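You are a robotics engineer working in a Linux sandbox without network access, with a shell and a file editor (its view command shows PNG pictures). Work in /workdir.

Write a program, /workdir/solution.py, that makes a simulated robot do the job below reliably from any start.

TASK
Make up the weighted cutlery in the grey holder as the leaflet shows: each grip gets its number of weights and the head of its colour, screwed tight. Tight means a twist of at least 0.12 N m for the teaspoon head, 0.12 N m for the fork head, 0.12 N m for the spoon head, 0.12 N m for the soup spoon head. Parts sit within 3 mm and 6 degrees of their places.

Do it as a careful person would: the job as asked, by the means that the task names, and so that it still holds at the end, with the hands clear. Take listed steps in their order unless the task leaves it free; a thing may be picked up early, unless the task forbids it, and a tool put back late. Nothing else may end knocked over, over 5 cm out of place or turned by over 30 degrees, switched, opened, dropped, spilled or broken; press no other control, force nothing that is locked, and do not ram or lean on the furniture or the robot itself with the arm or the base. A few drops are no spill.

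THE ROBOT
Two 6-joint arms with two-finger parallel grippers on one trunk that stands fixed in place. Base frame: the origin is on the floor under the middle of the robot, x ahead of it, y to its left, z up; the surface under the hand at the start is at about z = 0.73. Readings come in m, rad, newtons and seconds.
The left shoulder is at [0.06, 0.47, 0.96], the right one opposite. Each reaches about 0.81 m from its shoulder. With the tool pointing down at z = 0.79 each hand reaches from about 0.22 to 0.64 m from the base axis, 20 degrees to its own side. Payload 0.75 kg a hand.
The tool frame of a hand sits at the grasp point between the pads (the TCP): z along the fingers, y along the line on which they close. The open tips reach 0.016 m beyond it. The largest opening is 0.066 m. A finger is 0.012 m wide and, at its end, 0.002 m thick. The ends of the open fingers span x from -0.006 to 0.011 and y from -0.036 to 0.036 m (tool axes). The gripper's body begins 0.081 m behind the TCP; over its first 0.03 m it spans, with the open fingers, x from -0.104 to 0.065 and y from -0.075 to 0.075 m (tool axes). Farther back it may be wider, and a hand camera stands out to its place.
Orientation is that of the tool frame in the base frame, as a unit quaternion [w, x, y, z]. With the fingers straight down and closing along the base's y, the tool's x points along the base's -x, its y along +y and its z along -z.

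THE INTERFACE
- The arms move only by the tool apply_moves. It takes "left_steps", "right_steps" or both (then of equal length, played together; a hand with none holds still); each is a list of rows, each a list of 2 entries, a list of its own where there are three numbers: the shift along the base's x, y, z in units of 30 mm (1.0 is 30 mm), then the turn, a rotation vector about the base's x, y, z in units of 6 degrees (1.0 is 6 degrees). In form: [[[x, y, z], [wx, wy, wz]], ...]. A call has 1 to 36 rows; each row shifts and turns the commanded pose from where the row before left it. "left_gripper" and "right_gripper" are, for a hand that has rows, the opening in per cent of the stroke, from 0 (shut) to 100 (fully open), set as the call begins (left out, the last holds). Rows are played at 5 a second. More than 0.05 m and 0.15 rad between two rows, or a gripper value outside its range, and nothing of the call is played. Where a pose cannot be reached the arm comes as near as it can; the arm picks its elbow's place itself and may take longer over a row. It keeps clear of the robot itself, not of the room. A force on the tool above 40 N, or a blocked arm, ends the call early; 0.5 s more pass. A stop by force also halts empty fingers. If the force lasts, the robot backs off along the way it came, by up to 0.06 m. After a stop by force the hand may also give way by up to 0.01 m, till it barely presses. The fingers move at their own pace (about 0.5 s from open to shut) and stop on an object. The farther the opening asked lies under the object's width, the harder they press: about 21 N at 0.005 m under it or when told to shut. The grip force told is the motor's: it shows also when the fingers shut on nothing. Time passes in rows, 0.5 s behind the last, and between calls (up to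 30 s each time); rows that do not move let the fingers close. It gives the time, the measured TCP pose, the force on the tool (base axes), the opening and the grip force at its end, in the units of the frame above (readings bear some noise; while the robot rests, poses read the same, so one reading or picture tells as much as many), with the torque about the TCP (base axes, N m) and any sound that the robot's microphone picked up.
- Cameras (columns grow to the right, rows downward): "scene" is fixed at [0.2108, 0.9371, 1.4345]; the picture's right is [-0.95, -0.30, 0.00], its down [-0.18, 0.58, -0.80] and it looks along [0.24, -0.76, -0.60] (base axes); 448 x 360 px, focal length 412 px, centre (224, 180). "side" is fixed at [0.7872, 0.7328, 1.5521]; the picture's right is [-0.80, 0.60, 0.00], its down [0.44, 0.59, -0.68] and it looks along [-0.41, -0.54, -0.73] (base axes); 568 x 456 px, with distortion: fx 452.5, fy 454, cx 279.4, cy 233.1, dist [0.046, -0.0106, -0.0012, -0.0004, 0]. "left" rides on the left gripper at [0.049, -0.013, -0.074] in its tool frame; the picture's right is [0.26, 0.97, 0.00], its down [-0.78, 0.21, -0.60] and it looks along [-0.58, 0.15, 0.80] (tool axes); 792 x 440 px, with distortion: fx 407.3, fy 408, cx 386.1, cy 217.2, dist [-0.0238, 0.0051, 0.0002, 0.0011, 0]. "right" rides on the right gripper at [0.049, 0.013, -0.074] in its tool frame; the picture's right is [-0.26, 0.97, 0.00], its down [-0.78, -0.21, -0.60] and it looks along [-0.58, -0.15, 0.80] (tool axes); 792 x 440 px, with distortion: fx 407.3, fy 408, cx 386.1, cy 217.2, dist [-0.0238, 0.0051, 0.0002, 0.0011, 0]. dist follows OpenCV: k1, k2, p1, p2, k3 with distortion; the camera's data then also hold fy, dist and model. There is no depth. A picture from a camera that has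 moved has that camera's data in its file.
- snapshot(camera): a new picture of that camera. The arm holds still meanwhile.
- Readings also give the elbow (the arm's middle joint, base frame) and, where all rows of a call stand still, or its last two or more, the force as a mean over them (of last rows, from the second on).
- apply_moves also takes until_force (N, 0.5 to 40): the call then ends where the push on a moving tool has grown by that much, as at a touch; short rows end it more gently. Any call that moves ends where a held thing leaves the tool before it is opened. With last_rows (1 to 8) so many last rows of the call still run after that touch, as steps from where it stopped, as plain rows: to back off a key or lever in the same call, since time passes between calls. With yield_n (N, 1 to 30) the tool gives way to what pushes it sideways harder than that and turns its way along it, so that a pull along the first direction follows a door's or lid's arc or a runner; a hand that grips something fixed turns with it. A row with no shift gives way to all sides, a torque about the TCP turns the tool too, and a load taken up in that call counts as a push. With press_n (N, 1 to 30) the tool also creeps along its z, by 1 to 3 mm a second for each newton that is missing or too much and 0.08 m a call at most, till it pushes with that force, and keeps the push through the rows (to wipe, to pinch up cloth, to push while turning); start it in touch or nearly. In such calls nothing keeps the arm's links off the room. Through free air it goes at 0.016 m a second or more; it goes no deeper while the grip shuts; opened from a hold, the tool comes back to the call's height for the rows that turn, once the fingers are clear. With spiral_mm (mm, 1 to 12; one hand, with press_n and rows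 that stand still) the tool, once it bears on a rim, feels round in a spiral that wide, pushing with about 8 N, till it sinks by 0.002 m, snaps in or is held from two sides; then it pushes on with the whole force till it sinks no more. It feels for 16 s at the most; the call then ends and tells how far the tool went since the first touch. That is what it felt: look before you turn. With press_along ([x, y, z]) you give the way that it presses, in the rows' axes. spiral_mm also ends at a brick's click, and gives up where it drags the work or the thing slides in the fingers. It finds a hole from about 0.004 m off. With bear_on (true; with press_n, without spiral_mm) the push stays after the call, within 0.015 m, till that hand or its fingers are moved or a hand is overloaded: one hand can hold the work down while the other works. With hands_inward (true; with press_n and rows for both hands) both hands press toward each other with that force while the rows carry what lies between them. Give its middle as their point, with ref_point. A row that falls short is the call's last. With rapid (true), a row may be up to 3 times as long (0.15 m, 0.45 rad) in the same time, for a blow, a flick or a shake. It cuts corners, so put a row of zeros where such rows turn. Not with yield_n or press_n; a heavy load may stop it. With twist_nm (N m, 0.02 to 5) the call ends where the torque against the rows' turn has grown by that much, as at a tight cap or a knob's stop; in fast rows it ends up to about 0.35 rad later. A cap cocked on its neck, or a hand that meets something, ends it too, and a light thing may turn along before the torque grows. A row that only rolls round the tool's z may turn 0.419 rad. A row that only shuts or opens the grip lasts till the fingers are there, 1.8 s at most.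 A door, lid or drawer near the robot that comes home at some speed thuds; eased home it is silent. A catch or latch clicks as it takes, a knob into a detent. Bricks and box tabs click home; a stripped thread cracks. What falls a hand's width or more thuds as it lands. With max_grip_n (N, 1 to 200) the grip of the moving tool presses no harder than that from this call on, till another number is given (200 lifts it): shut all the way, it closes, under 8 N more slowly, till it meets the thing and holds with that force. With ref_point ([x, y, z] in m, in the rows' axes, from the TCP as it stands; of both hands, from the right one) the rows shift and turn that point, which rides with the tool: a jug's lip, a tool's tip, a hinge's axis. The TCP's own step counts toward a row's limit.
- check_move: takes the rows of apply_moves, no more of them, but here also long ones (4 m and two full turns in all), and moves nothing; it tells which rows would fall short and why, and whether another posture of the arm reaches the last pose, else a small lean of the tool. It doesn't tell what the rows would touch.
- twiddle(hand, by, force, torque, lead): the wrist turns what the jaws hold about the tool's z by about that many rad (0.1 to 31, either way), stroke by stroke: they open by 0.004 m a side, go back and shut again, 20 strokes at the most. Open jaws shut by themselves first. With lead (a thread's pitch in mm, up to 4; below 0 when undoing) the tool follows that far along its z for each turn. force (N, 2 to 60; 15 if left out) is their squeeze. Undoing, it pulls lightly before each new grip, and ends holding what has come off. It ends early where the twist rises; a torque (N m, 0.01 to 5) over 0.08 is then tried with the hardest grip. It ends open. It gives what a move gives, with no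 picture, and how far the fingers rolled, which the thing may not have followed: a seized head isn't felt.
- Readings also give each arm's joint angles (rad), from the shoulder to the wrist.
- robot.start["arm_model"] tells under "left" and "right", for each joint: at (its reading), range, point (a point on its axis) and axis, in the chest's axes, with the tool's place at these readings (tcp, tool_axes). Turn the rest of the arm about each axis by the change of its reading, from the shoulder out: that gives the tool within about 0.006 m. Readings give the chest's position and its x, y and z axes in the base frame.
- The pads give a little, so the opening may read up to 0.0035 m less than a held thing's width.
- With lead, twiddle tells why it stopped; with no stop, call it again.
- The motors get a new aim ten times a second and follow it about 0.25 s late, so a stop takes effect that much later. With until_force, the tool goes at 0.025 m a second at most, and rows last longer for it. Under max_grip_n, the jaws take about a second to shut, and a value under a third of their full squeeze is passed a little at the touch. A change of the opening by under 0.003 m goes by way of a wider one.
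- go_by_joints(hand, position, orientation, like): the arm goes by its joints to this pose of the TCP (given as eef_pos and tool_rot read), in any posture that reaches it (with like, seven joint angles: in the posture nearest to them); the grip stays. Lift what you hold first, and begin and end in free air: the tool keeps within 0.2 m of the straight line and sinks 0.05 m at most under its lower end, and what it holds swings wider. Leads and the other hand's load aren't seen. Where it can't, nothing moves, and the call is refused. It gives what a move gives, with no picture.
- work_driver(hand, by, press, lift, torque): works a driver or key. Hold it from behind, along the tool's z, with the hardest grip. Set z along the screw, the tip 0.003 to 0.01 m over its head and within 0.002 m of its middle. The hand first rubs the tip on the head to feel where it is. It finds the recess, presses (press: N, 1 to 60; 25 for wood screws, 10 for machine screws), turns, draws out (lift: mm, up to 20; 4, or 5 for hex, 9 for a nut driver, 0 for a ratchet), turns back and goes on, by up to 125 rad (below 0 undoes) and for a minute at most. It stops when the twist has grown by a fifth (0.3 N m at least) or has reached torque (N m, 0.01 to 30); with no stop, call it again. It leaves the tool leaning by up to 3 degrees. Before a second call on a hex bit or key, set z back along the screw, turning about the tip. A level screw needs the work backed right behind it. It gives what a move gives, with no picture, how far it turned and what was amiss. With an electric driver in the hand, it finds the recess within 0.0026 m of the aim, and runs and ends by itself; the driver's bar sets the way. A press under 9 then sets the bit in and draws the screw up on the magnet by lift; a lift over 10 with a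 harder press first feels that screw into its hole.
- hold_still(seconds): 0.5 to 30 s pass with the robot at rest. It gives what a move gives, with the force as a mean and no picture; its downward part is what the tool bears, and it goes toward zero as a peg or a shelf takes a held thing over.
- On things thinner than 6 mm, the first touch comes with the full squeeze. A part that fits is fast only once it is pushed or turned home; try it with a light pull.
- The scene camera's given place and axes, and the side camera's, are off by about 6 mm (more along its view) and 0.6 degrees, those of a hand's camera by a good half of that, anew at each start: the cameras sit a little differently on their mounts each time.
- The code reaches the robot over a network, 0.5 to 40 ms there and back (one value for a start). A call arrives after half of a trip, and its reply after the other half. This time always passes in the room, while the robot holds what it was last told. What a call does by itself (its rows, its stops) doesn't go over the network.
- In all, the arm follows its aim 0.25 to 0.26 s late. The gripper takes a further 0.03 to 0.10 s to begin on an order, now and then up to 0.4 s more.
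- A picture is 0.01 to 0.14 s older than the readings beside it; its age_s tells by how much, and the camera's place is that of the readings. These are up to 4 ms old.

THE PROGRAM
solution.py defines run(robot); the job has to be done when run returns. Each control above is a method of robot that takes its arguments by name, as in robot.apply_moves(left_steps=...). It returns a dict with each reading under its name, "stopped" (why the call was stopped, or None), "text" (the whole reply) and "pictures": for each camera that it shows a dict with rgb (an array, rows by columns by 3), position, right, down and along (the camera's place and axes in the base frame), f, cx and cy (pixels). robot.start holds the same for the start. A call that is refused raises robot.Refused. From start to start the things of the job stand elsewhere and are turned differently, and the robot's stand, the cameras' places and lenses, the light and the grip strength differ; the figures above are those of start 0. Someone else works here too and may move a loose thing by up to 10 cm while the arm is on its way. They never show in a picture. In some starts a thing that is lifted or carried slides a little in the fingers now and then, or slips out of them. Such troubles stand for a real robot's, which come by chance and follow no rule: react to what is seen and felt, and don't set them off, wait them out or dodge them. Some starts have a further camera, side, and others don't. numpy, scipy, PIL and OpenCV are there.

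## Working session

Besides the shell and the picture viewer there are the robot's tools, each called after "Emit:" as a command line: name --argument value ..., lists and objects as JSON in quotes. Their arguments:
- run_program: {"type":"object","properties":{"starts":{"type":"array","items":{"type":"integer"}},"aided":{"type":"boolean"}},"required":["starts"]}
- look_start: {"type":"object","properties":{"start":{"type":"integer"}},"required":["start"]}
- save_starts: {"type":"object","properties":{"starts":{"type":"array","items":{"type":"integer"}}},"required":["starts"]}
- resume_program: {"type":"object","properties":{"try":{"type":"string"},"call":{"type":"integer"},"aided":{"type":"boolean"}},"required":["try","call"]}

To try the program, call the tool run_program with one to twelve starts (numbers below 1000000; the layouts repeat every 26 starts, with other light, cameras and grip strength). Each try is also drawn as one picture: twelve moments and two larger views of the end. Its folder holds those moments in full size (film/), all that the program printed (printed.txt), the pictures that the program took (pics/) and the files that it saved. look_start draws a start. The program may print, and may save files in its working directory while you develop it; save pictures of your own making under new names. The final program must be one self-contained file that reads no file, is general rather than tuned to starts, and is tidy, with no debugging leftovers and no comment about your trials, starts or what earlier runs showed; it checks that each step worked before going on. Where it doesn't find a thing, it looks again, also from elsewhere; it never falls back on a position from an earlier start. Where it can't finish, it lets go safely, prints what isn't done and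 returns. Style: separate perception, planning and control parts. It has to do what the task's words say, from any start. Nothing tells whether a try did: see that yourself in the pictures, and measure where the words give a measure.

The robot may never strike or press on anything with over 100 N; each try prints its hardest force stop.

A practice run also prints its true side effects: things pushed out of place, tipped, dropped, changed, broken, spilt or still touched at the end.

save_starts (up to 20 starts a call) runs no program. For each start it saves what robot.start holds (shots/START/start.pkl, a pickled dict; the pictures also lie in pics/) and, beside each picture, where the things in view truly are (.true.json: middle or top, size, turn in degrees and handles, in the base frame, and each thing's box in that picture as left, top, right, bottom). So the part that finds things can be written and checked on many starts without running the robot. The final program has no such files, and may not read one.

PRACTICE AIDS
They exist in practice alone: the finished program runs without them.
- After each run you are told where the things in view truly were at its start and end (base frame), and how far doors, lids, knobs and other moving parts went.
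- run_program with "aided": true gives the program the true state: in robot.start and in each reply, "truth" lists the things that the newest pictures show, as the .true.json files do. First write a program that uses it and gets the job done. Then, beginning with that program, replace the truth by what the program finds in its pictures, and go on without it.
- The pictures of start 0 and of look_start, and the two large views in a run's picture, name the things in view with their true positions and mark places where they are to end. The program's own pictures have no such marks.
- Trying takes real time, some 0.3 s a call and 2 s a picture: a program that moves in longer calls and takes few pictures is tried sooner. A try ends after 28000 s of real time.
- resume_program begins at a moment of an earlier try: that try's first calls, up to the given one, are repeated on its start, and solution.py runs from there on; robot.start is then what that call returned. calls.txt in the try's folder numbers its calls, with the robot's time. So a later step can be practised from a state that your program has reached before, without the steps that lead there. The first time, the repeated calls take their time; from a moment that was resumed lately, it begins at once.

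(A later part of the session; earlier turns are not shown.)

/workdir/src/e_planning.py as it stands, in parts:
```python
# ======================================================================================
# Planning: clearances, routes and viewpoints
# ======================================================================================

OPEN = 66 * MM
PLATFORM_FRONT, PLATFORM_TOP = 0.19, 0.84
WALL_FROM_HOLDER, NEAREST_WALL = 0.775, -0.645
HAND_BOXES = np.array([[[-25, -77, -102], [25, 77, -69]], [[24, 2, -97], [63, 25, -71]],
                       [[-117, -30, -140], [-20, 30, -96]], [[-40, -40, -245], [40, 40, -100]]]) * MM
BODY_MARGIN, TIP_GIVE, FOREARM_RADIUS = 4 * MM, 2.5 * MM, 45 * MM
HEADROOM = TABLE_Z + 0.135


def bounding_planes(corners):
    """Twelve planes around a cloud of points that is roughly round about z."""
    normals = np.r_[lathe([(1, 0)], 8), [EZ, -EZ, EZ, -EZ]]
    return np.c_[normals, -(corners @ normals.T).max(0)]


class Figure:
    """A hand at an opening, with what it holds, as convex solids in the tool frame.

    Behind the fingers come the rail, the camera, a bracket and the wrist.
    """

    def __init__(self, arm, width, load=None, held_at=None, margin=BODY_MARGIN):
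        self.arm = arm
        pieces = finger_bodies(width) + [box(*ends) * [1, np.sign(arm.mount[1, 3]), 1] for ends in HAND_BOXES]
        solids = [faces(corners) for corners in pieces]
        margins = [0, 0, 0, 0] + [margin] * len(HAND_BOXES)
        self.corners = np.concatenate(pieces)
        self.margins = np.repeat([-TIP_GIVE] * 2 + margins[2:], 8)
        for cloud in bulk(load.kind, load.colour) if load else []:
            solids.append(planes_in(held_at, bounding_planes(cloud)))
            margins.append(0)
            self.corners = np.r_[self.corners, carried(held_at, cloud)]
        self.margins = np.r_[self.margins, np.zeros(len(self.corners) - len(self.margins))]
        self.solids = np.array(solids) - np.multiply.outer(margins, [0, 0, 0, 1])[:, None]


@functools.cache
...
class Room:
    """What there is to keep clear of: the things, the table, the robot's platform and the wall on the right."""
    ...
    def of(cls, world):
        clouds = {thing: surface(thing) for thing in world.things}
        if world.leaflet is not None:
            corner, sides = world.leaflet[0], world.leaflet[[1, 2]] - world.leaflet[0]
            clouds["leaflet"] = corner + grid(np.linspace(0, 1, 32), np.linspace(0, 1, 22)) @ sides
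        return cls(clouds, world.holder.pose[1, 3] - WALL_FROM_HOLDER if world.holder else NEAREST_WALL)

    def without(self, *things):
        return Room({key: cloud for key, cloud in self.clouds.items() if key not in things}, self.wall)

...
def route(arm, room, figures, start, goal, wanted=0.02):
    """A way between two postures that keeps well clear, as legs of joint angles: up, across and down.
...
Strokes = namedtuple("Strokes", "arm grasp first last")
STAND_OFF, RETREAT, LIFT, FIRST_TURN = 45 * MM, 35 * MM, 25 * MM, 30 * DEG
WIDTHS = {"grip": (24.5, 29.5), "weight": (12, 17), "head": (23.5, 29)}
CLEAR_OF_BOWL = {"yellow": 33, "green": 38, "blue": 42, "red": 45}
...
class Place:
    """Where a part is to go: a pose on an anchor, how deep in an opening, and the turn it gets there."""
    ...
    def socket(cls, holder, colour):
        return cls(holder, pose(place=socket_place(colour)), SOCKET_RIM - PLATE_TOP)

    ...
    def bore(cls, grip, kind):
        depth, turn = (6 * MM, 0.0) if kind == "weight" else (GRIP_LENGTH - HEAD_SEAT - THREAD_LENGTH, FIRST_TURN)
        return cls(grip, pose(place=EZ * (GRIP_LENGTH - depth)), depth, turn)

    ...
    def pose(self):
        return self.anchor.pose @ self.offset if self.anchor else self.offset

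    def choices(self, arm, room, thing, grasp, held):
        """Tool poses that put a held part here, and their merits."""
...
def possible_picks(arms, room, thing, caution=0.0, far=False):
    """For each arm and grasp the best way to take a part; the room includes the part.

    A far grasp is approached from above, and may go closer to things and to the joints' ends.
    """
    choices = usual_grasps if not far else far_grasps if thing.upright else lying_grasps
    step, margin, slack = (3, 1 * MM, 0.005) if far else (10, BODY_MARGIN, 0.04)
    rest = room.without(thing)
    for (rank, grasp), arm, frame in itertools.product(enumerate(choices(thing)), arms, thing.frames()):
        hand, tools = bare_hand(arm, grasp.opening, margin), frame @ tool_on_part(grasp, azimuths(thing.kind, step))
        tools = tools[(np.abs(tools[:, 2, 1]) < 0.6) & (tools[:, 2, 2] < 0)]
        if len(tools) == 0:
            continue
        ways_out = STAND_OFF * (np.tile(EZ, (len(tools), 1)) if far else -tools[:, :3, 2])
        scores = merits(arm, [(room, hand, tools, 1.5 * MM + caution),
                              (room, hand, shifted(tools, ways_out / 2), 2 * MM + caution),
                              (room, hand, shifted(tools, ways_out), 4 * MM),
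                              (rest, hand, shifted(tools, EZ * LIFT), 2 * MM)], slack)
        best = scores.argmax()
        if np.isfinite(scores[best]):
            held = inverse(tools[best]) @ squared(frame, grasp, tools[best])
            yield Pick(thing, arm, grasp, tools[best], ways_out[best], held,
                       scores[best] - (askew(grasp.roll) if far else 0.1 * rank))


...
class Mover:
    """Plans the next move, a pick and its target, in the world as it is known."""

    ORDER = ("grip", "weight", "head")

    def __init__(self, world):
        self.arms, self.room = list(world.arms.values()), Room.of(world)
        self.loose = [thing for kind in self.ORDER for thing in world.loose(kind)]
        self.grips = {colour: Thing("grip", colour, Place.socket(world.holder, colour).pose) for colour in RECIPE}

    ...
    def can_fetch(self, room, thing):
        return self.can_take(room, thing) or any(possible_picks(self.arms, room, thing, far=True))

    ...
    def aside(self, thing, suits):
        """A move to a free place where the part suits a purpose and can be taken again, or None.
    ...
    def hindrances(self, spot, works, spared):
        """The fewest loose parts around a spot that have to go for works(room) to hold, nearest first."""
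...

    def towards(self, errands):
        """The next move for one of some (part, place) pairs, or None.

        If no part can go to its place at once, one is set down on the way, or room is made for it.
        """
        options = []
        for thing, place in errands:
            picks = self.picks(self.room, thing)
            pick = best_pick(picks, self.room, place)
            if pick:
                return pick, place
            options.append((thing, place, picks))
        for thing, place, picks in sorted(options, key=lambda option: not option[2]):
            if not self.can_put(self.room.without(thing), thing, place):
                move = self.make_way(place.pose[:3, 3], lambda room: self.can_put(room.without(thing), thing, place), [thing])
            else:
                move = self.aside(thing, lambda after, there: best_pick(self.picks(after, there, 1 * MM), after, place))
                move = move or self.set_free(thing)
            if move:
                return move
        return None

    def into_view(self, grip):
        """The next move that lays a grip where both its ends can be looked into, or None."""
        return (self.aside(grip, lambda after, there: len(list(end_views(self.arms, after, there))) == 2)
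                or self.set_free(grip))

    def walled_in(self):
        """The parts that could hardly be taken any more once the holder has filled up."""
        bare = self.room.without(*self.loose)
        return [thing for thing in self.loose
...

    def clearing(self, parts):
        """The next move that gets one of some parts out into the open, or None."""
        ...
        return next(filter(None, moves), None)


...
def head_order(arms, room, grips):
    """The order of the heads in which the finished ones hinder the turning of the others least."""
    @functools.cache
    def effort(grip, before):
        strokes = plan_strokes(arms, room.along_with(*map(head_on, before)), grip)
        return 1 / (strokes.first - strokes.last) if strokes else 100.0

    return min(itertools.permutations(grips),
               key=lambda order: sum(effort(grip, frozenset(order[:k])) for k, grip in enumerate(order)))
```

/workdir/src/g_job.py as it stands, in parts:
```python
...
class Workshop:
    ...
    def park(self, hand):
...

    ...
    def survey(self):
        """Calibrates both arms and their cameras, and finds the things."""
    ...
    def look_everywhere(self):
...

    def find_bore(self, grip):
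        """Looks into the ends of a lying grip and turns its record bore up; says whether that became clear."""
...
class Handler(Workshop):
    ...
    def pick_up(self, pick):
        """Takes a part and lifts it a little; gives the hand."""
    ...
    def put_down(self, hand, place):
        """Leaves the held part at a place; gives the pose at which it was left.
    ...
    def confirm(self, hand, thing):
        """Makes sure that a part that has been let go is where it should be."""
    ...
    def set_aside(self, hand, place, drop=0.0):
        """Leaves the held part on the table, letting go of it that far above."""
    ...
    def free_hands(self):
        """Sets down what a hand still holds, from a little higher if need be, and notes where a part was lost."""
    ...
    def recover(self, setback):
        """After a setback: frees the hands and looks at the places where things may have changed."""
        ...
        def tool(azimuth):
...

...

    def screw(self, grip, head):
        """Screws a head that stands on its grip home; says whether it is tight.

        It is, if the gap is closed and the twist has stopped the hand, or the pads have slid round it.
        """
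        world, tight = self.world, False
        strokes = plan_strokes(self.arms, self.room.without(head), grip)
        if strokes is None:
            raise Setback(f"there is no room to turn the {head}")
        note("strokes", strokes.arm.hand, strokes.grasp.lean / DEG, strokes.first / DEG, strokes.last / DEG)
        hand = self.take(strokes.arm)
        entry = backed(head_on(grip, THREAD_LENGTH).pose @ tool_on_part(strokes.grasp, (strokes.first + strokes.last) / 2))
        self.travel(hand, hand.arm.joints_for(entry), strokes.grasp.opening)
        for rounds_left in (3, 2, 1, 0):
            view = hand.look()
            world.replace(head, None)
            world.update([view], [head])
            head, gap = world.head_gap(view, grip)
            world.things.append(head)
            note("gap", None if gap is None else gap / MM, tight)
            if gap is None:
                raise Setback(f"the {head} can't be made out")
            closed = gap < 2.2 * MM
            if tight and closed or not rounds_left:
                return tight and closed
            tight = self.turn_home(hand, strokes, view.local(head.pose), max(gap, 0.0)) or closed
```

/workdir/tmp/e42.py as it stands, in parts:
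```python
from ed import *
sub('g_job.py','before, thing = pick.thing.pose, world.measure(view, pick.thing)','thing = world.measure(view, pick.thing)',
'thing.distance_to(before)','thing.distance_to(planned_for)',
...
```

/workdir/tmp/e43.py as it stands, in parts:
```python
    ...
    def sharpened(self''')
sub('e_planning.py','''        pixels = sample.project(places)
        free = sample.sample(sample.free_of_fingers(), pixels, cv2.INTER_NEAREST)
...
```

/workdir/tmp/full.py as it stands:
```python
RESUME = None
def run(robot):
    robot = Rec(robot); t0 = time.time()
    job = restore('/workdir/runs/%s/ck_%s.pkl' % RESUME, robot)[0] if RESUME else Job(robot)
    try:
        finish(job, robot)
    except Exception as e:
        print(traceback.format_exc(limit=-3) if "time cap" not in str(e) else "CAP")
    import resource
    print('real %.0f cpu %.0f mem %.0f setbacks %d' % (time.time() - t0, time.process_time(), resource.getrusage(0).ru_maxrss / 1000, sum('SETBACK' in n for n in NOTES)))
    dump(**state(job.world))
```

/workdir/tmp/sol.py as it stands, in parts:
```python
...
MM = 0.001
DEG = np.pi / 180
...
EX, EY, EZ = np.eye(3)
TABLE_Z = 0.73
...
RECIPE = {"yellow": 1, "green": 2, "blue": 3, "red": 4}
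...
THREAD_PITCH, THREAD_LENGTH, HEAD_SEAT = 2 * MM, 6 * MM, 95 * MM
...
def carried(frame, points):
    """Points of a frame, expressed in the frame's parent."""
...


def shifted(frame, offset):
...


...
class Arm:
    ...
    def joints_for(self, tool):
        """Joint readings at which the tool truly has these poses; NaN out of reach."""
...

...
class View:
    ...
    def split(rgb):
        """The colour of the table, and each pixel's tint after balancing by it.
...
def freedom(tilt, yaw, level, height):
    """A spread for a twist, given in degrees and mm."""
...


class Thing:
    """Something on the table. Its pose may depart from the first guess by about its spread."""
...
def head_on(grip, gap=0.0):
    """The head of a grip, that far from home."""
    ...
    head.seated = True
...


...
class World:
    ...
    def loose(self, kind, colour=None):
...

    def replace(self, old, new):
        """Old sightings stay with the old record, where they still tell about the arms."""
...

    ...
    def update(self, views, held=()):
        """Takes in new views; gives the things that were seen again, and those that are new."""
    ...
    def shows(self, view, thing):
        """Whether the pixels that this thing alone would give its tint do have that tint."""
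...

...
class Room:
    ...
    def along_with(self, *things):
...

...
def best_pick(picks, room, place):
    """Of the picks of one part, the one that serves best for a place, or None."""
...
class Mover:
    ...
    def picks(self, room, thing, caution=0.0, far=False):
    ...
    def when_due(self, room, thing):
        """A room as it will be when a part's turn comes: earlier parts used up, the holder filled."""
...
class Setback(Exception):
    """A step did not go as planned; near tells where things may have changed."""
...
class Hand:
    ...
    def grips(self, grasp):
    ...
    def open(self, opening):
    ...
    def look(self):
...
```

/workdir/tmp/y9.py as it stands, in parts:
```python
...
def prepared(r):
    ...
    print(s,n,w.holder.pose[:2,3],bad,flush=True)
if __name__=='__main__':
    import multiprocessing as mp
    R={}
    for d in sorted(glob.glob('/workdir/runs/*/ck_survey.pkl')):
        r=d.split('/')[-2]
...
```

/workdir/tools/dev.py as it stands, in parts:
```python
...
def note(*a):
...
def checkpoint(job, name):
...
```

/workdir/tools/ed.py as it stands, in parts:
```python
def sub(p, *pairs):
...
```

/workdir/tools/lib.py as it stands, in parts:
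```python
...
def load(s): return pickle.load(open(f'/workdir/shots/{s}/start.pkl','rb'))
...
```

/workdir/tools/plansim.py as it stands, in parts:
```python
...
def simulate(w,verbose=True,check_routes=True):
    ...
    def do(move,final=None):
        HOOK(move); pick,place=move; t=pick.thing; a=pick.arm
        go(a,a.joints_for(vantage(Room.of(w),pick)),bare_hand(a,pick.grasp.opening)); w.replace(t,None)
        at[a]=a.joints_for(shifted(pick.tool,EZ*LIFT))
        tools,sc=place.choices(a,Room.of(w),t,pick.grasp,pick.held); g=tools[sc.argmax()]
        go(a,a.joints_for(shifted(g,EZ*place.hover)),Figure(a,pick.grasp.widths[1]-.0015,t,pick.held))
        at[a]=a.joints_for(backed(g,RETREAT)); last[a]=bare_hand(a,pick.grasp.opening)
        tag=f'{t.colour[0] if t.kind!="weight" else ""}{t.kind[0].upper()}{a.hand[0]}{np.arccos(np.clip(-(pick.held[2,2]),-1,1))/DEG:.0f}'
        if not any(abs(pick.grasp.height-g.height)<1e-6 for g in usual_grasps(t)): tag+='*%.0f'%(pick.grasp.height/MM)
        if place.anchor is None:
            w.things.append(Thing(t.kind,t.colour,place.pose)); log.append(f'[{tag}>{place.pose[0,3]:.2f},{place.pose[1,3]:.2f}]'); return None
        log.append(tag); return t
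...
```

```bash
cd /workdir && cat > tmp/e45.py <<'E'
from ed import *
sub('e_planning.py','STAND_OFF, RETREAT, LIFT, FIRST_TURN = 45 * MM, 35 * MM, 25 * MM, 30 * DEG\n',
'STAND_OFF, RETREAT, FIRST_TURN = 45 * MM, 35 * MM, 30 * DEG\nLIFT = {"grip": 42 * MM, "weight": 25 * MM, "head": 25 * MM}\n',
'shifted(tools, EZ * LIFT)','shifted(tools, EZ * LIFT[thing.kind])',
'''    """Plans the next move, a pick and its target, in the world as it is known."""''',
'''    """Plans the next move, a pick and its target, in the world as it is known; some seated parts may count as loose."""''',
'def __init__(self, world):\n        self.arms, self.room','def __init__(self, world, seated=()):\n        self.arms, self.room',
'self.loose = [thing for kind in self.ORDER for thing in world.loose(kind)]','self.loose = [thing for kind in self.ORDER for thing in world.loose(kind)] + list(seated)',
'''    def towards(self''','''    def around(self, thing):
        """The parts that keep one from being fetched."""
        return self.hindrances(thing.middle, lambda room: self.can_fetch(room, thing), [thing])

    def towards(self''')
sub('g_job.py','EZ * LIFT)','EZ * LIFT[thing.kind])')
open('/workdir/src/h_run.py','w').write('''# ======================================================================================
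# The job: its steps in the leaflet's order
# ======================================================================================

MOST_TRIES, MOST_SETBACKS = 24, 8


class Job(Handler):
    """Grips, then weights, then heads; each step is tried again after a setback."""

    def __init__(self, robot):
        super().__init__(robot)
        self.grips = {}
        self.weights = dict.fromkeys(RECIPE, 0)
        self.heads = set()
        self.tight = {}
        self.way_clear = False
        self.first_colours, self.head_colours = [], []
        self.given_up = self.setbacks = 0

    def missing(self):
        """How many of the parts that are still needed are not known."""
        known = [t for t in self.world.things if t.kind in ("grip", "head")]
        needed = sum(RECIPE.values()) - sum(self.weights.values())
        return 2 * len(RECIPE) - len(known) + max(needed - len(self.world.loose("weight")), 0)

    def complete_stock(self):
        """Looks for parts that have gone out of sight, before the hands work among them.

        A weight that was lost over a grip and is nowhere to be seen has gone down its bore.
        """
        for _ in range(3):
            if self.missing() <= self.given_up:
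                break
            note("MISSING", self.missing(), len(self.world.loose("weight")), [str(t) for t in self.world.things if t.kind != "weight"])
            self.look_everywhere()
        if self.lost and self.lost.kind == "weight" and self.missing() > self.given_up:
            for colour, grip in self.grips.items():
                self.weights[colour] += int(np.linalg.norm((grip.middle - self.lost.middle)[:2]) < 25 * MM)
        self.given_up, self.lost = self.missing(), None

    def carry_out(self, pick, place):
        """Makes a planned move; gives the hand if the part has not merely been set aside."""
        note("PLAN", pick.thing, pick.thing.pose[:2, 3], pick.arm.hand, "lean", round(np.arccos(np.clip(-pick.tool[2, 2], -1, 1)) / DEG), "direct" if place.anchor else place.pose[:2, 3])
        hand = self.pick_up(pick)
        if place.anchor is None:
            self.set_aside(hand, place)
            return None
        self.put_down(hand, place)
        return hand

    def plan(self, errands, name):
        """The next move for one of some (part, place) pairs."""
        if not errands:
            self.given_up = 0
            raise Setback(f"{name} is not to be found")
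        move = Mover(self.world).towards(errands)
        if move is None:
            part = errands[0][0]
            if self.setbacks > 1:
                self.reopen_way_to(part)
            raise Setback(f"there is no way to bring {name}", part.middle)
        return move

    def reopen_way_to(self, part):
        """Counts the grips that wall a part in as loose again, so that they are taken out and put back."""
        bare = [grip for colour, grip in self.grips.items() if colour not in self.heads]
        for thing in Mover(self.world, bare).around(part):
            if thing.seated:
                note("REOPEN", thing)
                thing.seated = self.way_clear = False
                del self.grips[thing.colour]

    def clear_the_way(self):
        """Moves one part that would be walled in later, but for one grip, which is to go in first."""
        mover = Mover(self.world)
        parts = mover.walled_in()
        self.first_colours = [part.colour for part in parts if part.kind == "grip"][:1]
        move = mover.clearing([part for part in parts if part.kind != "grip" or part.colour not in self.first_colours])
        if move:
            self.carry_out(*move)
        self.way_clear = move is None

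    def make_out(self, grip):
        """Finds the bore of a lying grip, or else lays the grip where that is easier."""
        if not self.find_bore(grip):
            move = Mover(self.world).into_view(grip)
            if move is None:
                raise Setback(f"the bore of the {grip} is not to be seen", grip.middle)
            self.carry_out(*move)

    def seat_grip(self):
        waiting = [colour for colour in RECIPE if colour not in self.grips]
        due = [colour for colour in self.first_colours if colour in waiting] or waiting
        pick, place = self.plan([(grip, Place.socket(self.world.holder, colour))
                                 for colour in due for grip in self.world.loose("grip", colour)], "a grip")
        hand = self.carry_out(pick, place)
        if hand:
            grip = Thing("grip", pick.thing.colour, place.pose, freedom(1.5, 3, 1, 0.5))
            grip.seated = True
            self.confirm(hand, grip)
            self.grips[grip.colour] = grip

    def add_weight(self, colour):
        weights = sorted(self.world.loose("weight"), key=lambda weight: -weight.pose[1, 3])
        place = Place.bore(self.grips[colour], "weight")
        hand = self.carry_out(*self.plan([(weight, place) for weight in weights], "a weight"))
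        if hand:
            view, stuck = hand.look(), Thing("weight", "brass", place.pose, freedom(15, 0.1, 3, 5))
            self.world.update([view], [stuck])
            if self.world.shows(view, stuck):
                self.world.things.append(stuck)
                raise Setback("the weight has not dropped down the bore")
            self.weights[colour] += 1

    def put_head_on(self, colour):
        grip = self.grips[colour]
        errands = [(head, Place.bore(grip, "head")) for head in self.world.loose("head", colour)]
        hand = self.carry_out(*self.plan(errands, f"the {colour} head"))
        if hand:
            self.confirm(hand, head_on(grip, THREAD_LENGTH))
            self.heads.add(colour)

    def take_step(self):
        """Works on the first thing that is still to be done."""
        unclear = [grip for grip in self.world.loose("grip") if not grip.end_known]
        light = [colour for colour, count in RECIPE.items() if self.weights[colour] < count]
        if not self.way_clear:
            self.clear_the_way()
        elif unclear:
            self.make_out(unclear[0])
        elif len(self.grips) < len(RECIPE):
            self.seat_grip()
        elif light:
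            self.add_weight(light[0])
        elif not self.head_colours:
            room = self.room.without(*self.world.loose("head"))
            self.head_colours = [grip.colour for grip in head_order(self.arms, room, self.grips.values())]
        else:
            colour = self.head_colours[len(self.tight)]
            if colour in self.heads:
                self.tight[colour] = self.screw(self.grips[colour])
            else:
                self.put_head_on(colour)

    def progress(self):
        return len(self.grips) + sum(self.weights.values()) + len(self.heads) + len(self.tight)

    def advance(self):
        """Takes steps until more is done than before."""
        before, self.setbacks = self.progress(), 0
        for _ in range(MOST_TRIES):
            try:
                self.complete_stock()
                self.take_step()
            except Setback as setback:
                self.setbacks += 1
                if self.setbacks > MOST_SETBACKS:
                    raise
                self.recover(setback)
            if self.progress() > before:
                return
        raise Setback("a step does not come to an end")

    def work(self):
        if self.world.holder is None:
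            self.survey()
            checkpoint(self, "survey")
        while len(self.tight) < len(RECIPE):
            self.advance()
            checkpoint(self, f"p{self.progress()}")

    def withdraw(self):
        """Lets go of anything held and takes both hands clear."""
        self.free_hands()
        for hand in self.hands.values():
            self.park(hand)

    def left_undone(self):
        return ([f"the {colour} grip is not seated" for colour in RECIPE if colour not in self.grips]
                + [f"the {colour} grip has {self.weights[colour]} of {count} weights"
                   for colour, count in RECIPE.items() if self.weights[colour] != count]
                + [f"the {colour} head is not screwed tight" for colour in RECIPE if not self.tight.get(colour)])


def finish(job, robot):
    for stage in (job.work, job.withdraw):
        try:
            stage()
        except (Setback, robot.Refused) as reason:
            print("Stopped:", reason)
    undone = job.left_undone()
    print("Not done: " + "; ".join(undone) if undone else "Done.")
''')
sub('g_job.py','''    def screw(self, grip, head):
        """Screws a head that stands on its grip home;''','''    def screw(self, grip):
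        """Screws the head that stands on a grip home;''',
'''        world, tight = self.world, False
''','''        world, tight = self.world, False
        head = next(thing for thing in world.things if thing.kind == "head" and thing.colour == grip.colour)
''')
sub('e_planning.py','''    return min(itertools.permutations(grips),''','''    return min(itertools.permutations(grips),''')
E
./py tmp/e45.py; sed -i 's/EZ\*LIFT)/EZ*LIFT[t.kind])/' tools/plansim.py
cat > tmp/modeg.py <<'E'
MAXDROPS, CHANCE, MOST_SETBACKS = 4, {'grip': 0.55}, 8
def add_weight(self, colour): self.setbacks = 99; raise Setback('grips only')
Job.add_weight = add_weight
E
cat > tmp/y10.py <<'E'
from plansim import *
from y9 import prepared
cases={0:(0.543,0.077),1:(0.577,0.005),4:(0.643,0.034),3:(0.537,0.062),11:(0.564,0.01),15:(0.555,-0.049),17:(0.557,0.002),24:(0.578,0.126),25:(0.531,-0.029)}
def one(item):
    s,r=item; w=prepared(r)
    for t in w.loose('weight'): w.replace(t,None)
    part=Thing('weight','brass',pose(place=[*cases[s],TABLE_Z])); w.things.append(part); log=[]; t0=time.time()
    for g in Mover(w,[t for t in w.things if t.seated]).around(part): g.seated=False; log.append(str(g))
    for n in range(8):
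        m=Mover(w); walled=m.walled_in(); first=[t for t in walled if t.kind=='grip'][:1]
        move=m.clearing([t for t in walled if t not in first])
        if not move: break
        pick,place=move; t=pick.thing; a=pick.arm; w.replace(t,None)
        tools,sc=place.choices(a,Room.of(w),t,pick.grasp,pick.held); f=Figure(a,pick.grasp.widths[1]-.0015,t,pick.held)
        ok=route(a,Room.of(w),(f,f),a.joints_for(shifted(pick.tool,EZ*LIFT[t.kind])),a.joints_for(shifted(tools[sc.argmax()],EZ*place.hover)))
        w.things.append(Thing(t.kind,t.colour,place.pose)); log.append(f'{t}>{place.pose[:2,3]}'+'' * bool(ok)+' NOROUTE'*(not ok))
    print(s,log,'left',[str(t) for t in walled],'%.0fs'%(time.time()-t0),flush=True)
if __name__=='__main__':
    import multiprocessing as mp
    R={}
    for d in sorted(glob.glob('/workdir/runs/*/ck_survey.pkl')):
        r=d.split('/')[-2]
        if int(r[:3])>=12 and os.path.exists(d.replace('ck_survey.pkl','pics')): R[int(r.split('start')[1])%26]=r
    with mp.Pool(2) as p: p.map(one,[(s,R[s]) for s in cases],1)
E
time ./py tmp/y10.py
```

```text
0 ['blue grip', 'blue grip>[0.33 0.12]', 'brass weight>[0.33 0.22]'] left [] 14s
1 ['yellow grip', 'green grip', 'yellow grip>[0.35 0.  ]', 'green grip>[ 0.35 -0.1 ]', 'brass weight>[0.35 0.1 ]'] left [] 21s
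4 ['blue grip', 'green grip', 'blue grip>[0.35 0.12]', 'green grip>[ 0.45 -0.14]', 'brass weight>[0.35 0.22]'] left [] 16s
3 ['green grip', 'green grip>[0.31 0.08]', 'brass weight>[0.33 0.18]'] left [] 11s
15 ['blue grip', 'blue grip>[0.35 0.  ]', 'brass weight>[0.31 0.14]'] left [] 13s
11 ['yellow grip', 'yellow grip>[0.33 0.02]', 'brass weight>[0.33 0.12]'] left [] 8s
17 ['red grip', 'red grip>[0.35 0.  ]', 'brass weight>[0.31 0.14]'] left [] 12s
24 ['yellow grip', 'yellow grip>[ 0.35 -0.1 ]', 'brass weight>[0.35 0.1 ]'] left [] 13s
25 ['blue grip', 'blue grip>[ 0.31 -0.1 ]', 'brass weight>[0.31 0.1 ]'] left [] 11s
real	1m51.578s
user	3m21.072s
sys	0m7.247s
```

```bash
cd /workdir && sed -i 's/MOST_TRIES, MOST_SETBACKS = 24, 8/MOST_TRIES, MOST_SETBACKS = 30, 8/' src/h_run.py && cat > tmp/plant.py <<'E'
_ctw = Job.clear_the_way
def clear_the_way(self):
    _ctw(self)
    if self.way_clear and not getattr(self, 'planted', False):
        self.planted = True; m = Mover(self.world)
        for dx, dy in itertools.product((0.075, 0.09, 0.065), (-0.02, 0.03, -0.06, 0.07)):
            place = Place(None, pose(place=[*carried(self.world.holder.pose, np.array([dx, dy, 0]))[:2], TABLE_Z])); there = Thing('weight', 'brass', place.pose)
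            if np.linalg.norm(m.room.points[:, :2] - place.pose[:2, 3], axis=1).min() < 0.03 or m.can_fetch(m.when_due(m.room.without(*m.loose), there).along_with(there), there): continue
            for t in self.world.loose('weight'):
                pick = best_pick(m.picks(m.room, t), m.room, place)
                if pick:
                    note('PLANT', place.pose[:2, 3]); self.carry_out(pick, place); return
Job.clear_the_way = clear_the_way
def put_head_on(self, colour): self.setbacks = 99; raise Setback('no heads')
Job.put_head_on = put_head_on
E
python3 tools/build.py tools/dev.py tmp/plant.py tmp/full.py; python3 tools/undef.py
```

```text
2522 lines
unused copy
unused os
```

Emit:
run_program --starts '[103,53,55,63]' --aided true

```text
start 103: the program ran to its end; ended at 874 s after 516 calls; force stops 0; side effects: none; picture: runs/029_start103/film.png
truly, at the start (base frame, m): cutlery grip middle [0.709, 0.285, 0.784], turned -96.0 degrees; grip weight middle [0.577, -0.111, 0.74], turned -90.0 degrees; cutlery grip middle [0.409, 0.287, 0.784], turned 91.0 degrees; grip weight middle [0.552, 0.38, 0.74], turned 141.0 degrees; grip weight middle [0.712, -0.376, 0.74], turned -33.0 degrees; cutlery grip middle [0.393, 0.15, 0.784], turned -58.0 degrees; grip weight middle [0.577, 0.431, 0.74], turned 22.0 degrees; grip weight middle [0.269, -0.336, 0.74], turned -11.0 degrees; grip weight middle [0.654, 0.16, 0.74], turned 88.0 degrees; cutlery grip middle [0.444, 0.126, 0.784], turned -179.0 degrees; grip weight middle [0.533, -0.108, 0.74], turned 67.0 degrees; grip weight middle [0.614, 0.136, 0.74], turned -137.0 degrees; grip weight middle [0.383, -0.113, 0.74], turned -169.0 degrees; grip weight middle [0.46, 0.251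, 0.74], turned 61.0 degrees; teaspoon head middle [0.383, -0.243, 0.781], turned 43.0 degrees; fork head middle [0.556, -0.194, 0.799], turned -94.0 degrees
truly, at the end (base frame, m): cutlery grip middle [0.47, 0.074, 0.792], turned 180.0 degrees; grip weight middle [0.47, -0.123, 0.794], turned -29.0 degrees; cutlery grip middle [0.469, 0.008, 0.792], turned 90.0 degrees; grip weight middle [0.47, 0.007, 0.754], turned 104.0 degrees; grip weight middle [0.47, -0.124, 0.774], turned 1.0 degrees; cutlery grip middle [0.47, -0.058, 0.792], turned -180.0 degrees; grip weight middle [0.47, 0.073, 0.754], turned -58.0 degrees; grip weight middle [0.471, -0.123, 0.754], turned 6.0 degrees; grip weight middle [0.471, -0.059, 0.754], turned 107.0 degrees; cutlery grip middle [0.47, -0.124, 0.792], turned 90.0 degrees; grip weight middle [0.47, -0.124, 0.814], turned 61.0 degrees; grip weight middle [0.47, -0.058, 0.774], turned -173.0 degrees; grip weight middle [0.471, -0.058, 0.794], turned 175.0 degrees; grip weight middle [0.469, 0.008, 0.774], turned 56.0 degrees; teaspoon head middle [0.383, -0.243, 0.781], turned 43.0 degrees; fork head middle [0.556, -0.194, 0.799], turned -94.0 degrees
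Stopped: no heads
Not done: the yellow head is not screwed tight; the green head is not screwed tight; the blue head is not screwed tight; the red head is not screwed tight
real 1092 cpu 116 mem 217 setbacks 4

start 53: the program ran to its end; ended at 855 s after 498 calls; force stops 0; side effects: none; picture: runs/029_start53/film.png
truly, at the start (base frame, m): cutlery grip middle [0.43, 0.33, 0.784], turned 118.0 degrees; grip weight middle [0.683, -0.28, 0.74], turned -88.0 degrees; cutlery grip middle [0.347, 0.186, 0.784], turned -10.0 degrees; grip weight middle [0.575, 0.088, 0.74], turned 152.0 degrees; grip weight middle [0.456, -0.213, 0.74], turned -68.0 degrees; cutlery grip middle [0.397, 0.059, 0.784], turned -133.0 degrees; grip weight middle [0.481, 0.282, 0.74], turned -14.0 degrees; grip weight middle [0.442, -0.418, 0.74], turned -167.0 degrees; grip weight middle [0.522, 0.16, 0.74], turned 100.0 degrees; cutlery grip middle [0.455, 0.034, 0.784], turned -41.0 degrees; grip weight middle [0.401, -0.018, 0.74], turned 16.0 degrees; grip weight middle [0.639, 0.205, 0.74], turned -143.0 degrees; grip weight middle [0.586, -0.169, 0.74], turned -162.0 degrees; grip weight middle [0.638, 0.402, 0.74], turned -55.0 degrees; teaspoon head middle [0.398, -0.187, 0.781], turned -124.0 degrees; fork head middle [0.634, -0.252, 0.799], turned -90.0 degrees
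truly, at the end (base frame, m): cutlery grip middle [0.52, 0.024, 0.792], turned 0.0 degrees; grip weight middle [0.521, -0.174, 0.794], turned -79.0 degrees; cutlery grip middle [0.52, -0.042, 0.792], turned -90.0 degrees; grip weight middle [0.519, -0.109, 0.794], turned -83.0 degrees; cutlery grip middle [0.519, -0.109, 0.792], turned 180.0 degrees; grip weight middle [0.519, -0.041, 0.754], turned -145.0 degrees; grip weight middle [0.521, -0.174, 0.754], turned -147.0 degrees; grip weight middle [0.52, -0.109, 0.754], turned 32.0 degrees; cutlery grip middle [0.52, -0.174, 0.792], turned -90.0 degrees; grip weight middle [0.519, -0.175, 0.814], turned -98.0 degrees; grip weight middle [0.52, -0.175, 0.774], turned -111.0 degrees; grip weight middle [0.521, 0.024, 0.754], turned -59.0 degrees; teaspoon head middle [0.398, -0.187, 0.781], turned -124.0 degrees; fork head middle [0.353, 0.003, 0.792], turned -160.0 degrees; spoon head middle [0.509, -0.29, 0.79], turned -116.0 degrees; soup spoon head middle [0.49, -0.432, 0.786], turned 79.0 degrees
Stopped: no heads
Not done: the yellow head is not screwed tight; the green head is not screwed tight; the blue head is not screwed tight; the red head is not screwed tight
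real 1061 cpu 114 mem 217 setbacks 3

start 55: the program ran to its end; ended at 821 s after 479 calls; force stops 0; side effects: none; picture: runs/029_start55/film.png
truly, at the start (base frame, m): cutlery grip middle [0.476, 0.356, 0.784], turned 144.0 degrees; grip weight middle [0.631, 0.047, 0.74], turned 121.0 degrees; cutlery grip middle [0.57, 0.423, 0.784], turned -64.0 degrees; grip weight middle [0.601, 0.1, 0.74], turned 133.0 degrees; grip weight middle [0.314, -0.223, 0.74], turned -137.0 degrees; cutlery grip middle [0.609, -0.02, 0.784], turned -164.0 degrees; grip weight middle [0.39, 0.056, 0.74], turned -2.0 degrees; grip weight middle [0.271, -0.208, 0.74], turned -46.0 degrees; grip weight middle [0.579, 0.31, 0.74], turned -85.0 degrees; cutlery grip middle [0.556, 0.239, 0.784], turned -24.0 degrees; grip weight middle [0.347, 0.107, 0.74], turned -17.0 degrees; grip weight middle [0.618, 0.23, 0.74], turned 168.0 degrees; grip weight middle [0.422, -0.1, 0.74], turned -77.0 degrees; grip weight middle [0.231, 0.269, 0.74], turned 118.0 degrees; teaspoon head middle [0.358, -0.133, 0.781], turned 46.0 degrees; fork head middle [0.594, -0.136, 0.799], turned -103.0 degrees
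truly, at the end (base frame, m): cutlery grip middle [0.47, 0.174, 0.792], turned 180.0 degrees; grip weight middle [0.47, 0.041, 0.794], turned 150.0 degrees; cutlery grip middle [0.47, 0.108, 0.792], turned -89.0 degrees; grip weight middle [0.469, 0.042, 0.754], turned 168.0 degrees; grip weight middle [0.47, -0.025, 0.794], turned 153.0 degrees; cutlery grip middle [0.47, 0.042, 0.792], turned -89.0 degrees; grip weight middle [0.471, 0.041, 0.774], turned -10.0 degrees; grip weight middle [0.47, -0.024, 0.774], turned -149.0 degrees; grip weight middle [0.472, -0.024, 0.814], turned 166.0 degrees; cutlery grip middle [0.47, -0.024, 0.792], turned -90.0 degrees; grip weight middle [0.47, 0.109, 0.774], turned 24.0 degrees; grip weight middle [0.469, 0.109, 0.754], turned 178.0 degrees; grip weight middle [0.47, -0.024, 0.754], turned -48.0 degrees; grip weight middle [0.47, 0.175, 0.754], turned -96.0 degrees; teaspoon head middle [0.358, -0.133, 0.781], turned 46.0 degrees; fork head middle [0.594, -0.136, 0.799], turned -103.0 degrees
Stopped: no heads
Not done: the yellow head is not screwed tight; the green head is not screwed tight; the blue head is not screwed tight; the red head is not screwed tight
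real 1046 cpu 117 mem 222 setbacks 4

start 63: the program ran to its end; ended at 655 s after 378 calls; force stops 0; side effects: none; picture: runs/029_start63/film.png
truly, at the start (base frame, m): cutlery grip middle [0.581, -0.022, 0.784], turned -34.0 degrees; grip weight middle [0.338, -0.052, 0.74], turned 52.0 degrees; cutlery grip middle [0.482, 0.19, 0.784], turned -166.0 degrees; grip weight middle [0.553, 0.13, 0.74], turned -90.0 degrees; grip weight middle [0.378, -0.323, 0.74], turned -176.0 degrees; cutlery grip middle [0.579, 0.483, 0.784], turned 32.0 degrees; grip weight middle [0.529, 0.082, 0.74], turned -92.0 degrees; grip weight middle [0.331, -0.491, 0.74], turned 61.0 degrees; grip weight middle [0.447, 0.439, 0.74], turned -29.0 degrees; cutlery grip middle [0.622, 0.309, 0.784], turned 146.0 degrees; grip weight middle [0.351, 0.056, 0.74], turned 18.0 degrees; grip weight middle [0.38, -0.101, 0.74], turned 72.0 degrees; grip weight middle [0.525, -0.065, 0.74], turned 12.0 degrees; grip weight middle [0.347, 0.005, 0.74], turned 25.0 degrees; teaspoon head middle [0.565, -0.413, 0.781], turned -116.0 degrees; fork head middle [0.562, -0.121, 0.799], turned -107.0 degrees
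truly, at the end (base frame, m): cutlery grip middle [0.47, 0.074, 0.792], turned 1.0 degrees; grip weight middle [0.469, -0.124, 0.754], turned 33.0 degrees; cutlery grip middle [0.47, 0.008, 0.792], turned 180.0 degrees; grip weight middle [0.47, 0.009, 0.774], turned -105.0 degrees; grip weight middle [0.471, -0.124, 0.794], turned -167.0 degrees; cutlery grip middle [0.47, -0.059, 0.792], turned 0.0 degrees; grip weight middle [0.471, -0.058, 0.754], turned -86.0 degrees; grip weight middle [0.47, -0.123, 0.814], turned 145.0 degrees; grip weight middle [0.471, 0.075, 0.754], turned -98.0 degrees; cutlery grip middle [0.469, -0.124, 0.792], turned 0.0 degrees; grip weight middle [0.469, -0.058, 0.774], turned -11.0 degrees; grip weight middle [0.47, -0.123, 0.774], turned 61.0 degrees; grip weight middle [0.471, 0.008, 0.754], turned 90.0 degrees; grip weight middle [0.471, -0.058, 0.794], turned -16.0 degrees; teaspoon head middle [0.565, -0.413, 0.781], turned -116.0 degrees; fork head middle [0.562, -0.121, 0.799], turned -107.0 degrees
Stopped: no heads
Not done: the yellow head is not screwed tight; the green head is not screwed tight; the blue head is not screwed tight; the red head is not screwed tight
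real 802 cpu 78 mem 224 setbacks 1
```

```bash
cd /workdir; grep "SETBACK\|STOP\|DROP\|RIM\|bore\|MISSING\|REOPEN\|PLANT" runs/029_*/notes.txt | cut -c10-120; grep -A40 REOPEN runs/029_start103/notes.txt | grep -v "spare\|arrive" | cut -c1-140
```

```text
start103/notes.txt:[56] PLANT [ 0.54 -0.04]
start103/notes.txt:[385] SETBACK there is no way to bring a weight [ 0.54 -0.04  0.74]
start103/notes.txt:[391] SETBACK there is no way to bring a weight [ 0.54 -0.04  0.74]
start103/notes.txt:[397] REOPEN blue grip
start103/notes.txt:[397] SETBACK there is no way to bring a weight [ 0.54 -0.04  0.74]
start103/notes.txt:[451] STOP stopped in row 7 (right hand): the held thing left the tool; the commanded pose i
start103/notes.txt:[452] SETBACK the hand was stopped [ 0.33 -0.1   0.87]
start103/notes.txt:[502] RIM 1.405 7.241 5.992 [1.4  3.08 1.25]
start53/notes.txt:[35] PLANT [ 0.59 -0.1 ]
start53/notes.txt:[367] SETBACK there is no way to bring a weight [ 0.59 -0.1   0.74]
start53/notes.txt:[373] SETBACK there is no way to bring a weight [ 0.59 -0.1   0.74]
start53/notes.txt:[379] REOPEN blue grip
start53/notes.txt:[379] SETBACK there is no way to bring a weight [ 0.59 -0.1   0.74]
start53/notes.txt:[487] RIM 0.6356 7.651 6 [3.02 2.97 1.65]
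start55/notes.txt:[61] SETBACK the red head is not where it was left [ 0.33 -0.02  0.75]
start55/notes.txt:[85] PLANT [0.54 0.06]
start55/notes.txt:[378] SETBACK there is no way to bring a weight [0.54 0.06 0.74]
start55/notes.txt:[385] SETBACK there is no way to bring a weight [0.54 0.06 0.74]
start55/notes.txt:[391] REOPEN green grip
start55/notes.txt:[391] SETBACK there is no way to bring a weight [0.54 0.06 0.74]
start63/notes.txt:[54] PLANT [0.55 0.  ]
start63/notes.txt:[59] SETBACK the brass weight is not where it was [0.35 0.05 0.74]
[397] REOPEN blue grip
[397] SETBACK there is no way to bring a weight [ 0.54 -0.04  0.74]
[403] PLAN blue grip [ 0.46 -0.06] right lean 10 [ 0.33 -0.1 ]
[409] pick blue grip [-0.   -0.49  0.03  0.18  0.33  0.16] width 0.0272
[411] held [-0.31  0.49 -0.09  0.65  0.3   0.06]
[415] held [ 0.04 -0.3  -0.1  -0.5  -0.13  0.15]
[418] in 1.006 -0.4993 0 [ 1.44  0.62 -0.5 ] [-0.18 -0.34 -0.4 ] [-2.4, -3.9, 0.8]
[419] open []
[421] confirm blue grip True [ 0.01 -0.03 -0.3  -0.14 -0.33 -0.04]
[421] PLAN brass weight [ 0.54 -0.04] right lean 26 [0.33 0.12]
[430] pick brass weight [ 0.32 -0.22 -0.35  1.8   0.28  0.43] width 0.0147
[432] held [ 0.   -0.24  0.33  0.39  0.22 -1.11]
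[436] held [ 0.14 -0.33  0.22 -0.07 -0.04  0.06]
[439] in 0.7501 0.2544 0 [0.66 1.73 0.25] [ 0.39 -0.29 -0.31] [-4.7, -9.6, 2.0]
[440] open []
[442] confirm brass weight True [-0.01  0.01  0.    0.6   0.55  0.05]
[442] PLAN blue grip [ 0.33 -0.1 ] right lean 10 direct
[450] pick blue grip [ 0.01 -0.38  0.4  -0.07  1.2  -0.27] width 0.0273
[451] STOP stopped in row 7 (right hand): the held thing left the tool; the commanded pose is now the measured one
[452] SETBACK the hand was stopped [ 0.33 -0.1   0.87]
[459] PLAN blue grip [ 0.33 -0.1 ] right lean 10 direct
[465] pick blue grip [-0.39  0.36 -0.17 -0.96 -0.58 -1.31] width 0.0271
[467] held [ 0.45 -0.1  -0.22 -0.54 -0.81  0.45]
[471] held [-0.64 -0.15  0.12  0.27  0.99  2.46]
[477] in 0.5701 -0.7582 8 [-0.42  0.06 -8.76] [-0.44  0.33 -0.25] [1.3, 0.7, 0.8]
[478] down [-0.2   0.21  0.16  0.64  0.83 -0.65] [2.3, 2.4, 7.7]
[479] open []
[481] confirm blue grip True [-0.49  0.04 -0.1   0.14 -0.39 -0.45]
[481] PLAN brass weight [0.33 0.12] right lean 20 direct
```

```bash
cd /workdir && sed -n 1,40p runs/029_start55/notes.txt | grep -v "spare" | cut -c1-150 | head -32; cat tmp/v2.py
```

```text
[35] CHECKPOINT survey
[35] PLAN red head [ 0.5  -0.03] left lean 30 [ 0.33 -0.02]
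[41] arrive [ 0.31  0.09  0.12  0.13  1.25 -1.67] 0
[42] pick red head [ 0.53  0.24  0.02 -0.57  1.97 -3.26] width 0.0059
[44] held None
[48] held None
[49] arrive [ 0.78  0.13  0.07 -1.38  0.41  1.29]
[50] in 2.936 0.3797 0 [-1.55  0.77  0.38] [0.6  0.09 0.15] [1.3, -0.7, 2.0]
[51] open []
[61] confirm red head False [0. 0. 0. 0. 0. 0.]
[61] SETBACK the red head is not where it was left [ 0.33 -0.02  0.75]
[67] PLAN red head [ 0.31 -0.03] left lean 6 [0.33 0.18]
[73] arrive [ 0.21  0.11  0.2  -0.67 -0.5   0.32] 0
[74] pick red head [ 0.21  0.11  0.2  -0.68 -0.4   0.12] width 0.0264
[76] held None
[80] held None
[81] arrive [ 0.21 -0.01 -0.18 -0.27  0.32  3.71]
[82] in 2.466 0.424 0 [-1.19  0.77  0.42] [ 0.28  0.08 -0.2 ] [0.5, -0.4, 4.3]
[83] open []
[85] confirm red head True [-5.89  7.14  0.08  0.55  2.55  4.69]
[85] PLANT [0.54 0.06]
[85] PLAN brass weight [0.57 0.31] left lean 20 [0.54 0.06]
[90] arrive [ 0.43 -0.64 -0.39  0.7  -0.18  0.83] 0
[91] pick brass weight [ 0.37 -0.3  -0.28  0.89 -1.61  0.83] width 0.0144
[93] held [-0.01 -0.72  0.01  0.53  0.03 -0.8 ]
[97] held [-0.35 -0.65  0.18 -0.08  0.05  0.1 ]
[98] arrive [ 0.36  0.03 -0.    0.2   1.13  4.16]
[99] in 2.441 0.6764 0 [-0.18  1.2   0.68] [ 0.4   0.14 -0.02] [-1.0, 0.5, 2.4]
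[100] open []
[102] confirm brass weight True [ 0.03 -0.   -0.    0.74  0.04  0.04]
[102] PLAN yellow grip [0.47 0.36] left lean 10 direct
[107] arrive [ 0.32  0.19  0.21 -1.14  0.6   0.67] 0
from off import *
ims=[];lab=[]
for a in sys.argv[1:]:
    run,cs=a.split(':'); L,X=loadrun(run)
    for c in cs.split(','):
        c=max(k for k in range(1,int(c)+1) if L[k]['call']=='snapshot'); ims.append(pic(L[c])[1]['rgb']); lab.append(run[9:]+':'+str(c))
sheet(ims,3,'/workdir/tmp/v.png',0.66,lab)
```

```bash
cd /workdir && ./py tmp/v2.py 029_start55:38,44,48,53,55,57,70,76,85 && python3 - <<'E'
import pickle,numpy as np
L=pickle.load(open('/workdir/runs/029_start55/log.pkl','rb'))
for i in range(35,110):
    for t in L[i].get('truth',[]):
        if t['name'].startswith('soup'): print(i,t['centre'],t['size'],t['yaw'])
E
```

```text
(no output)
```

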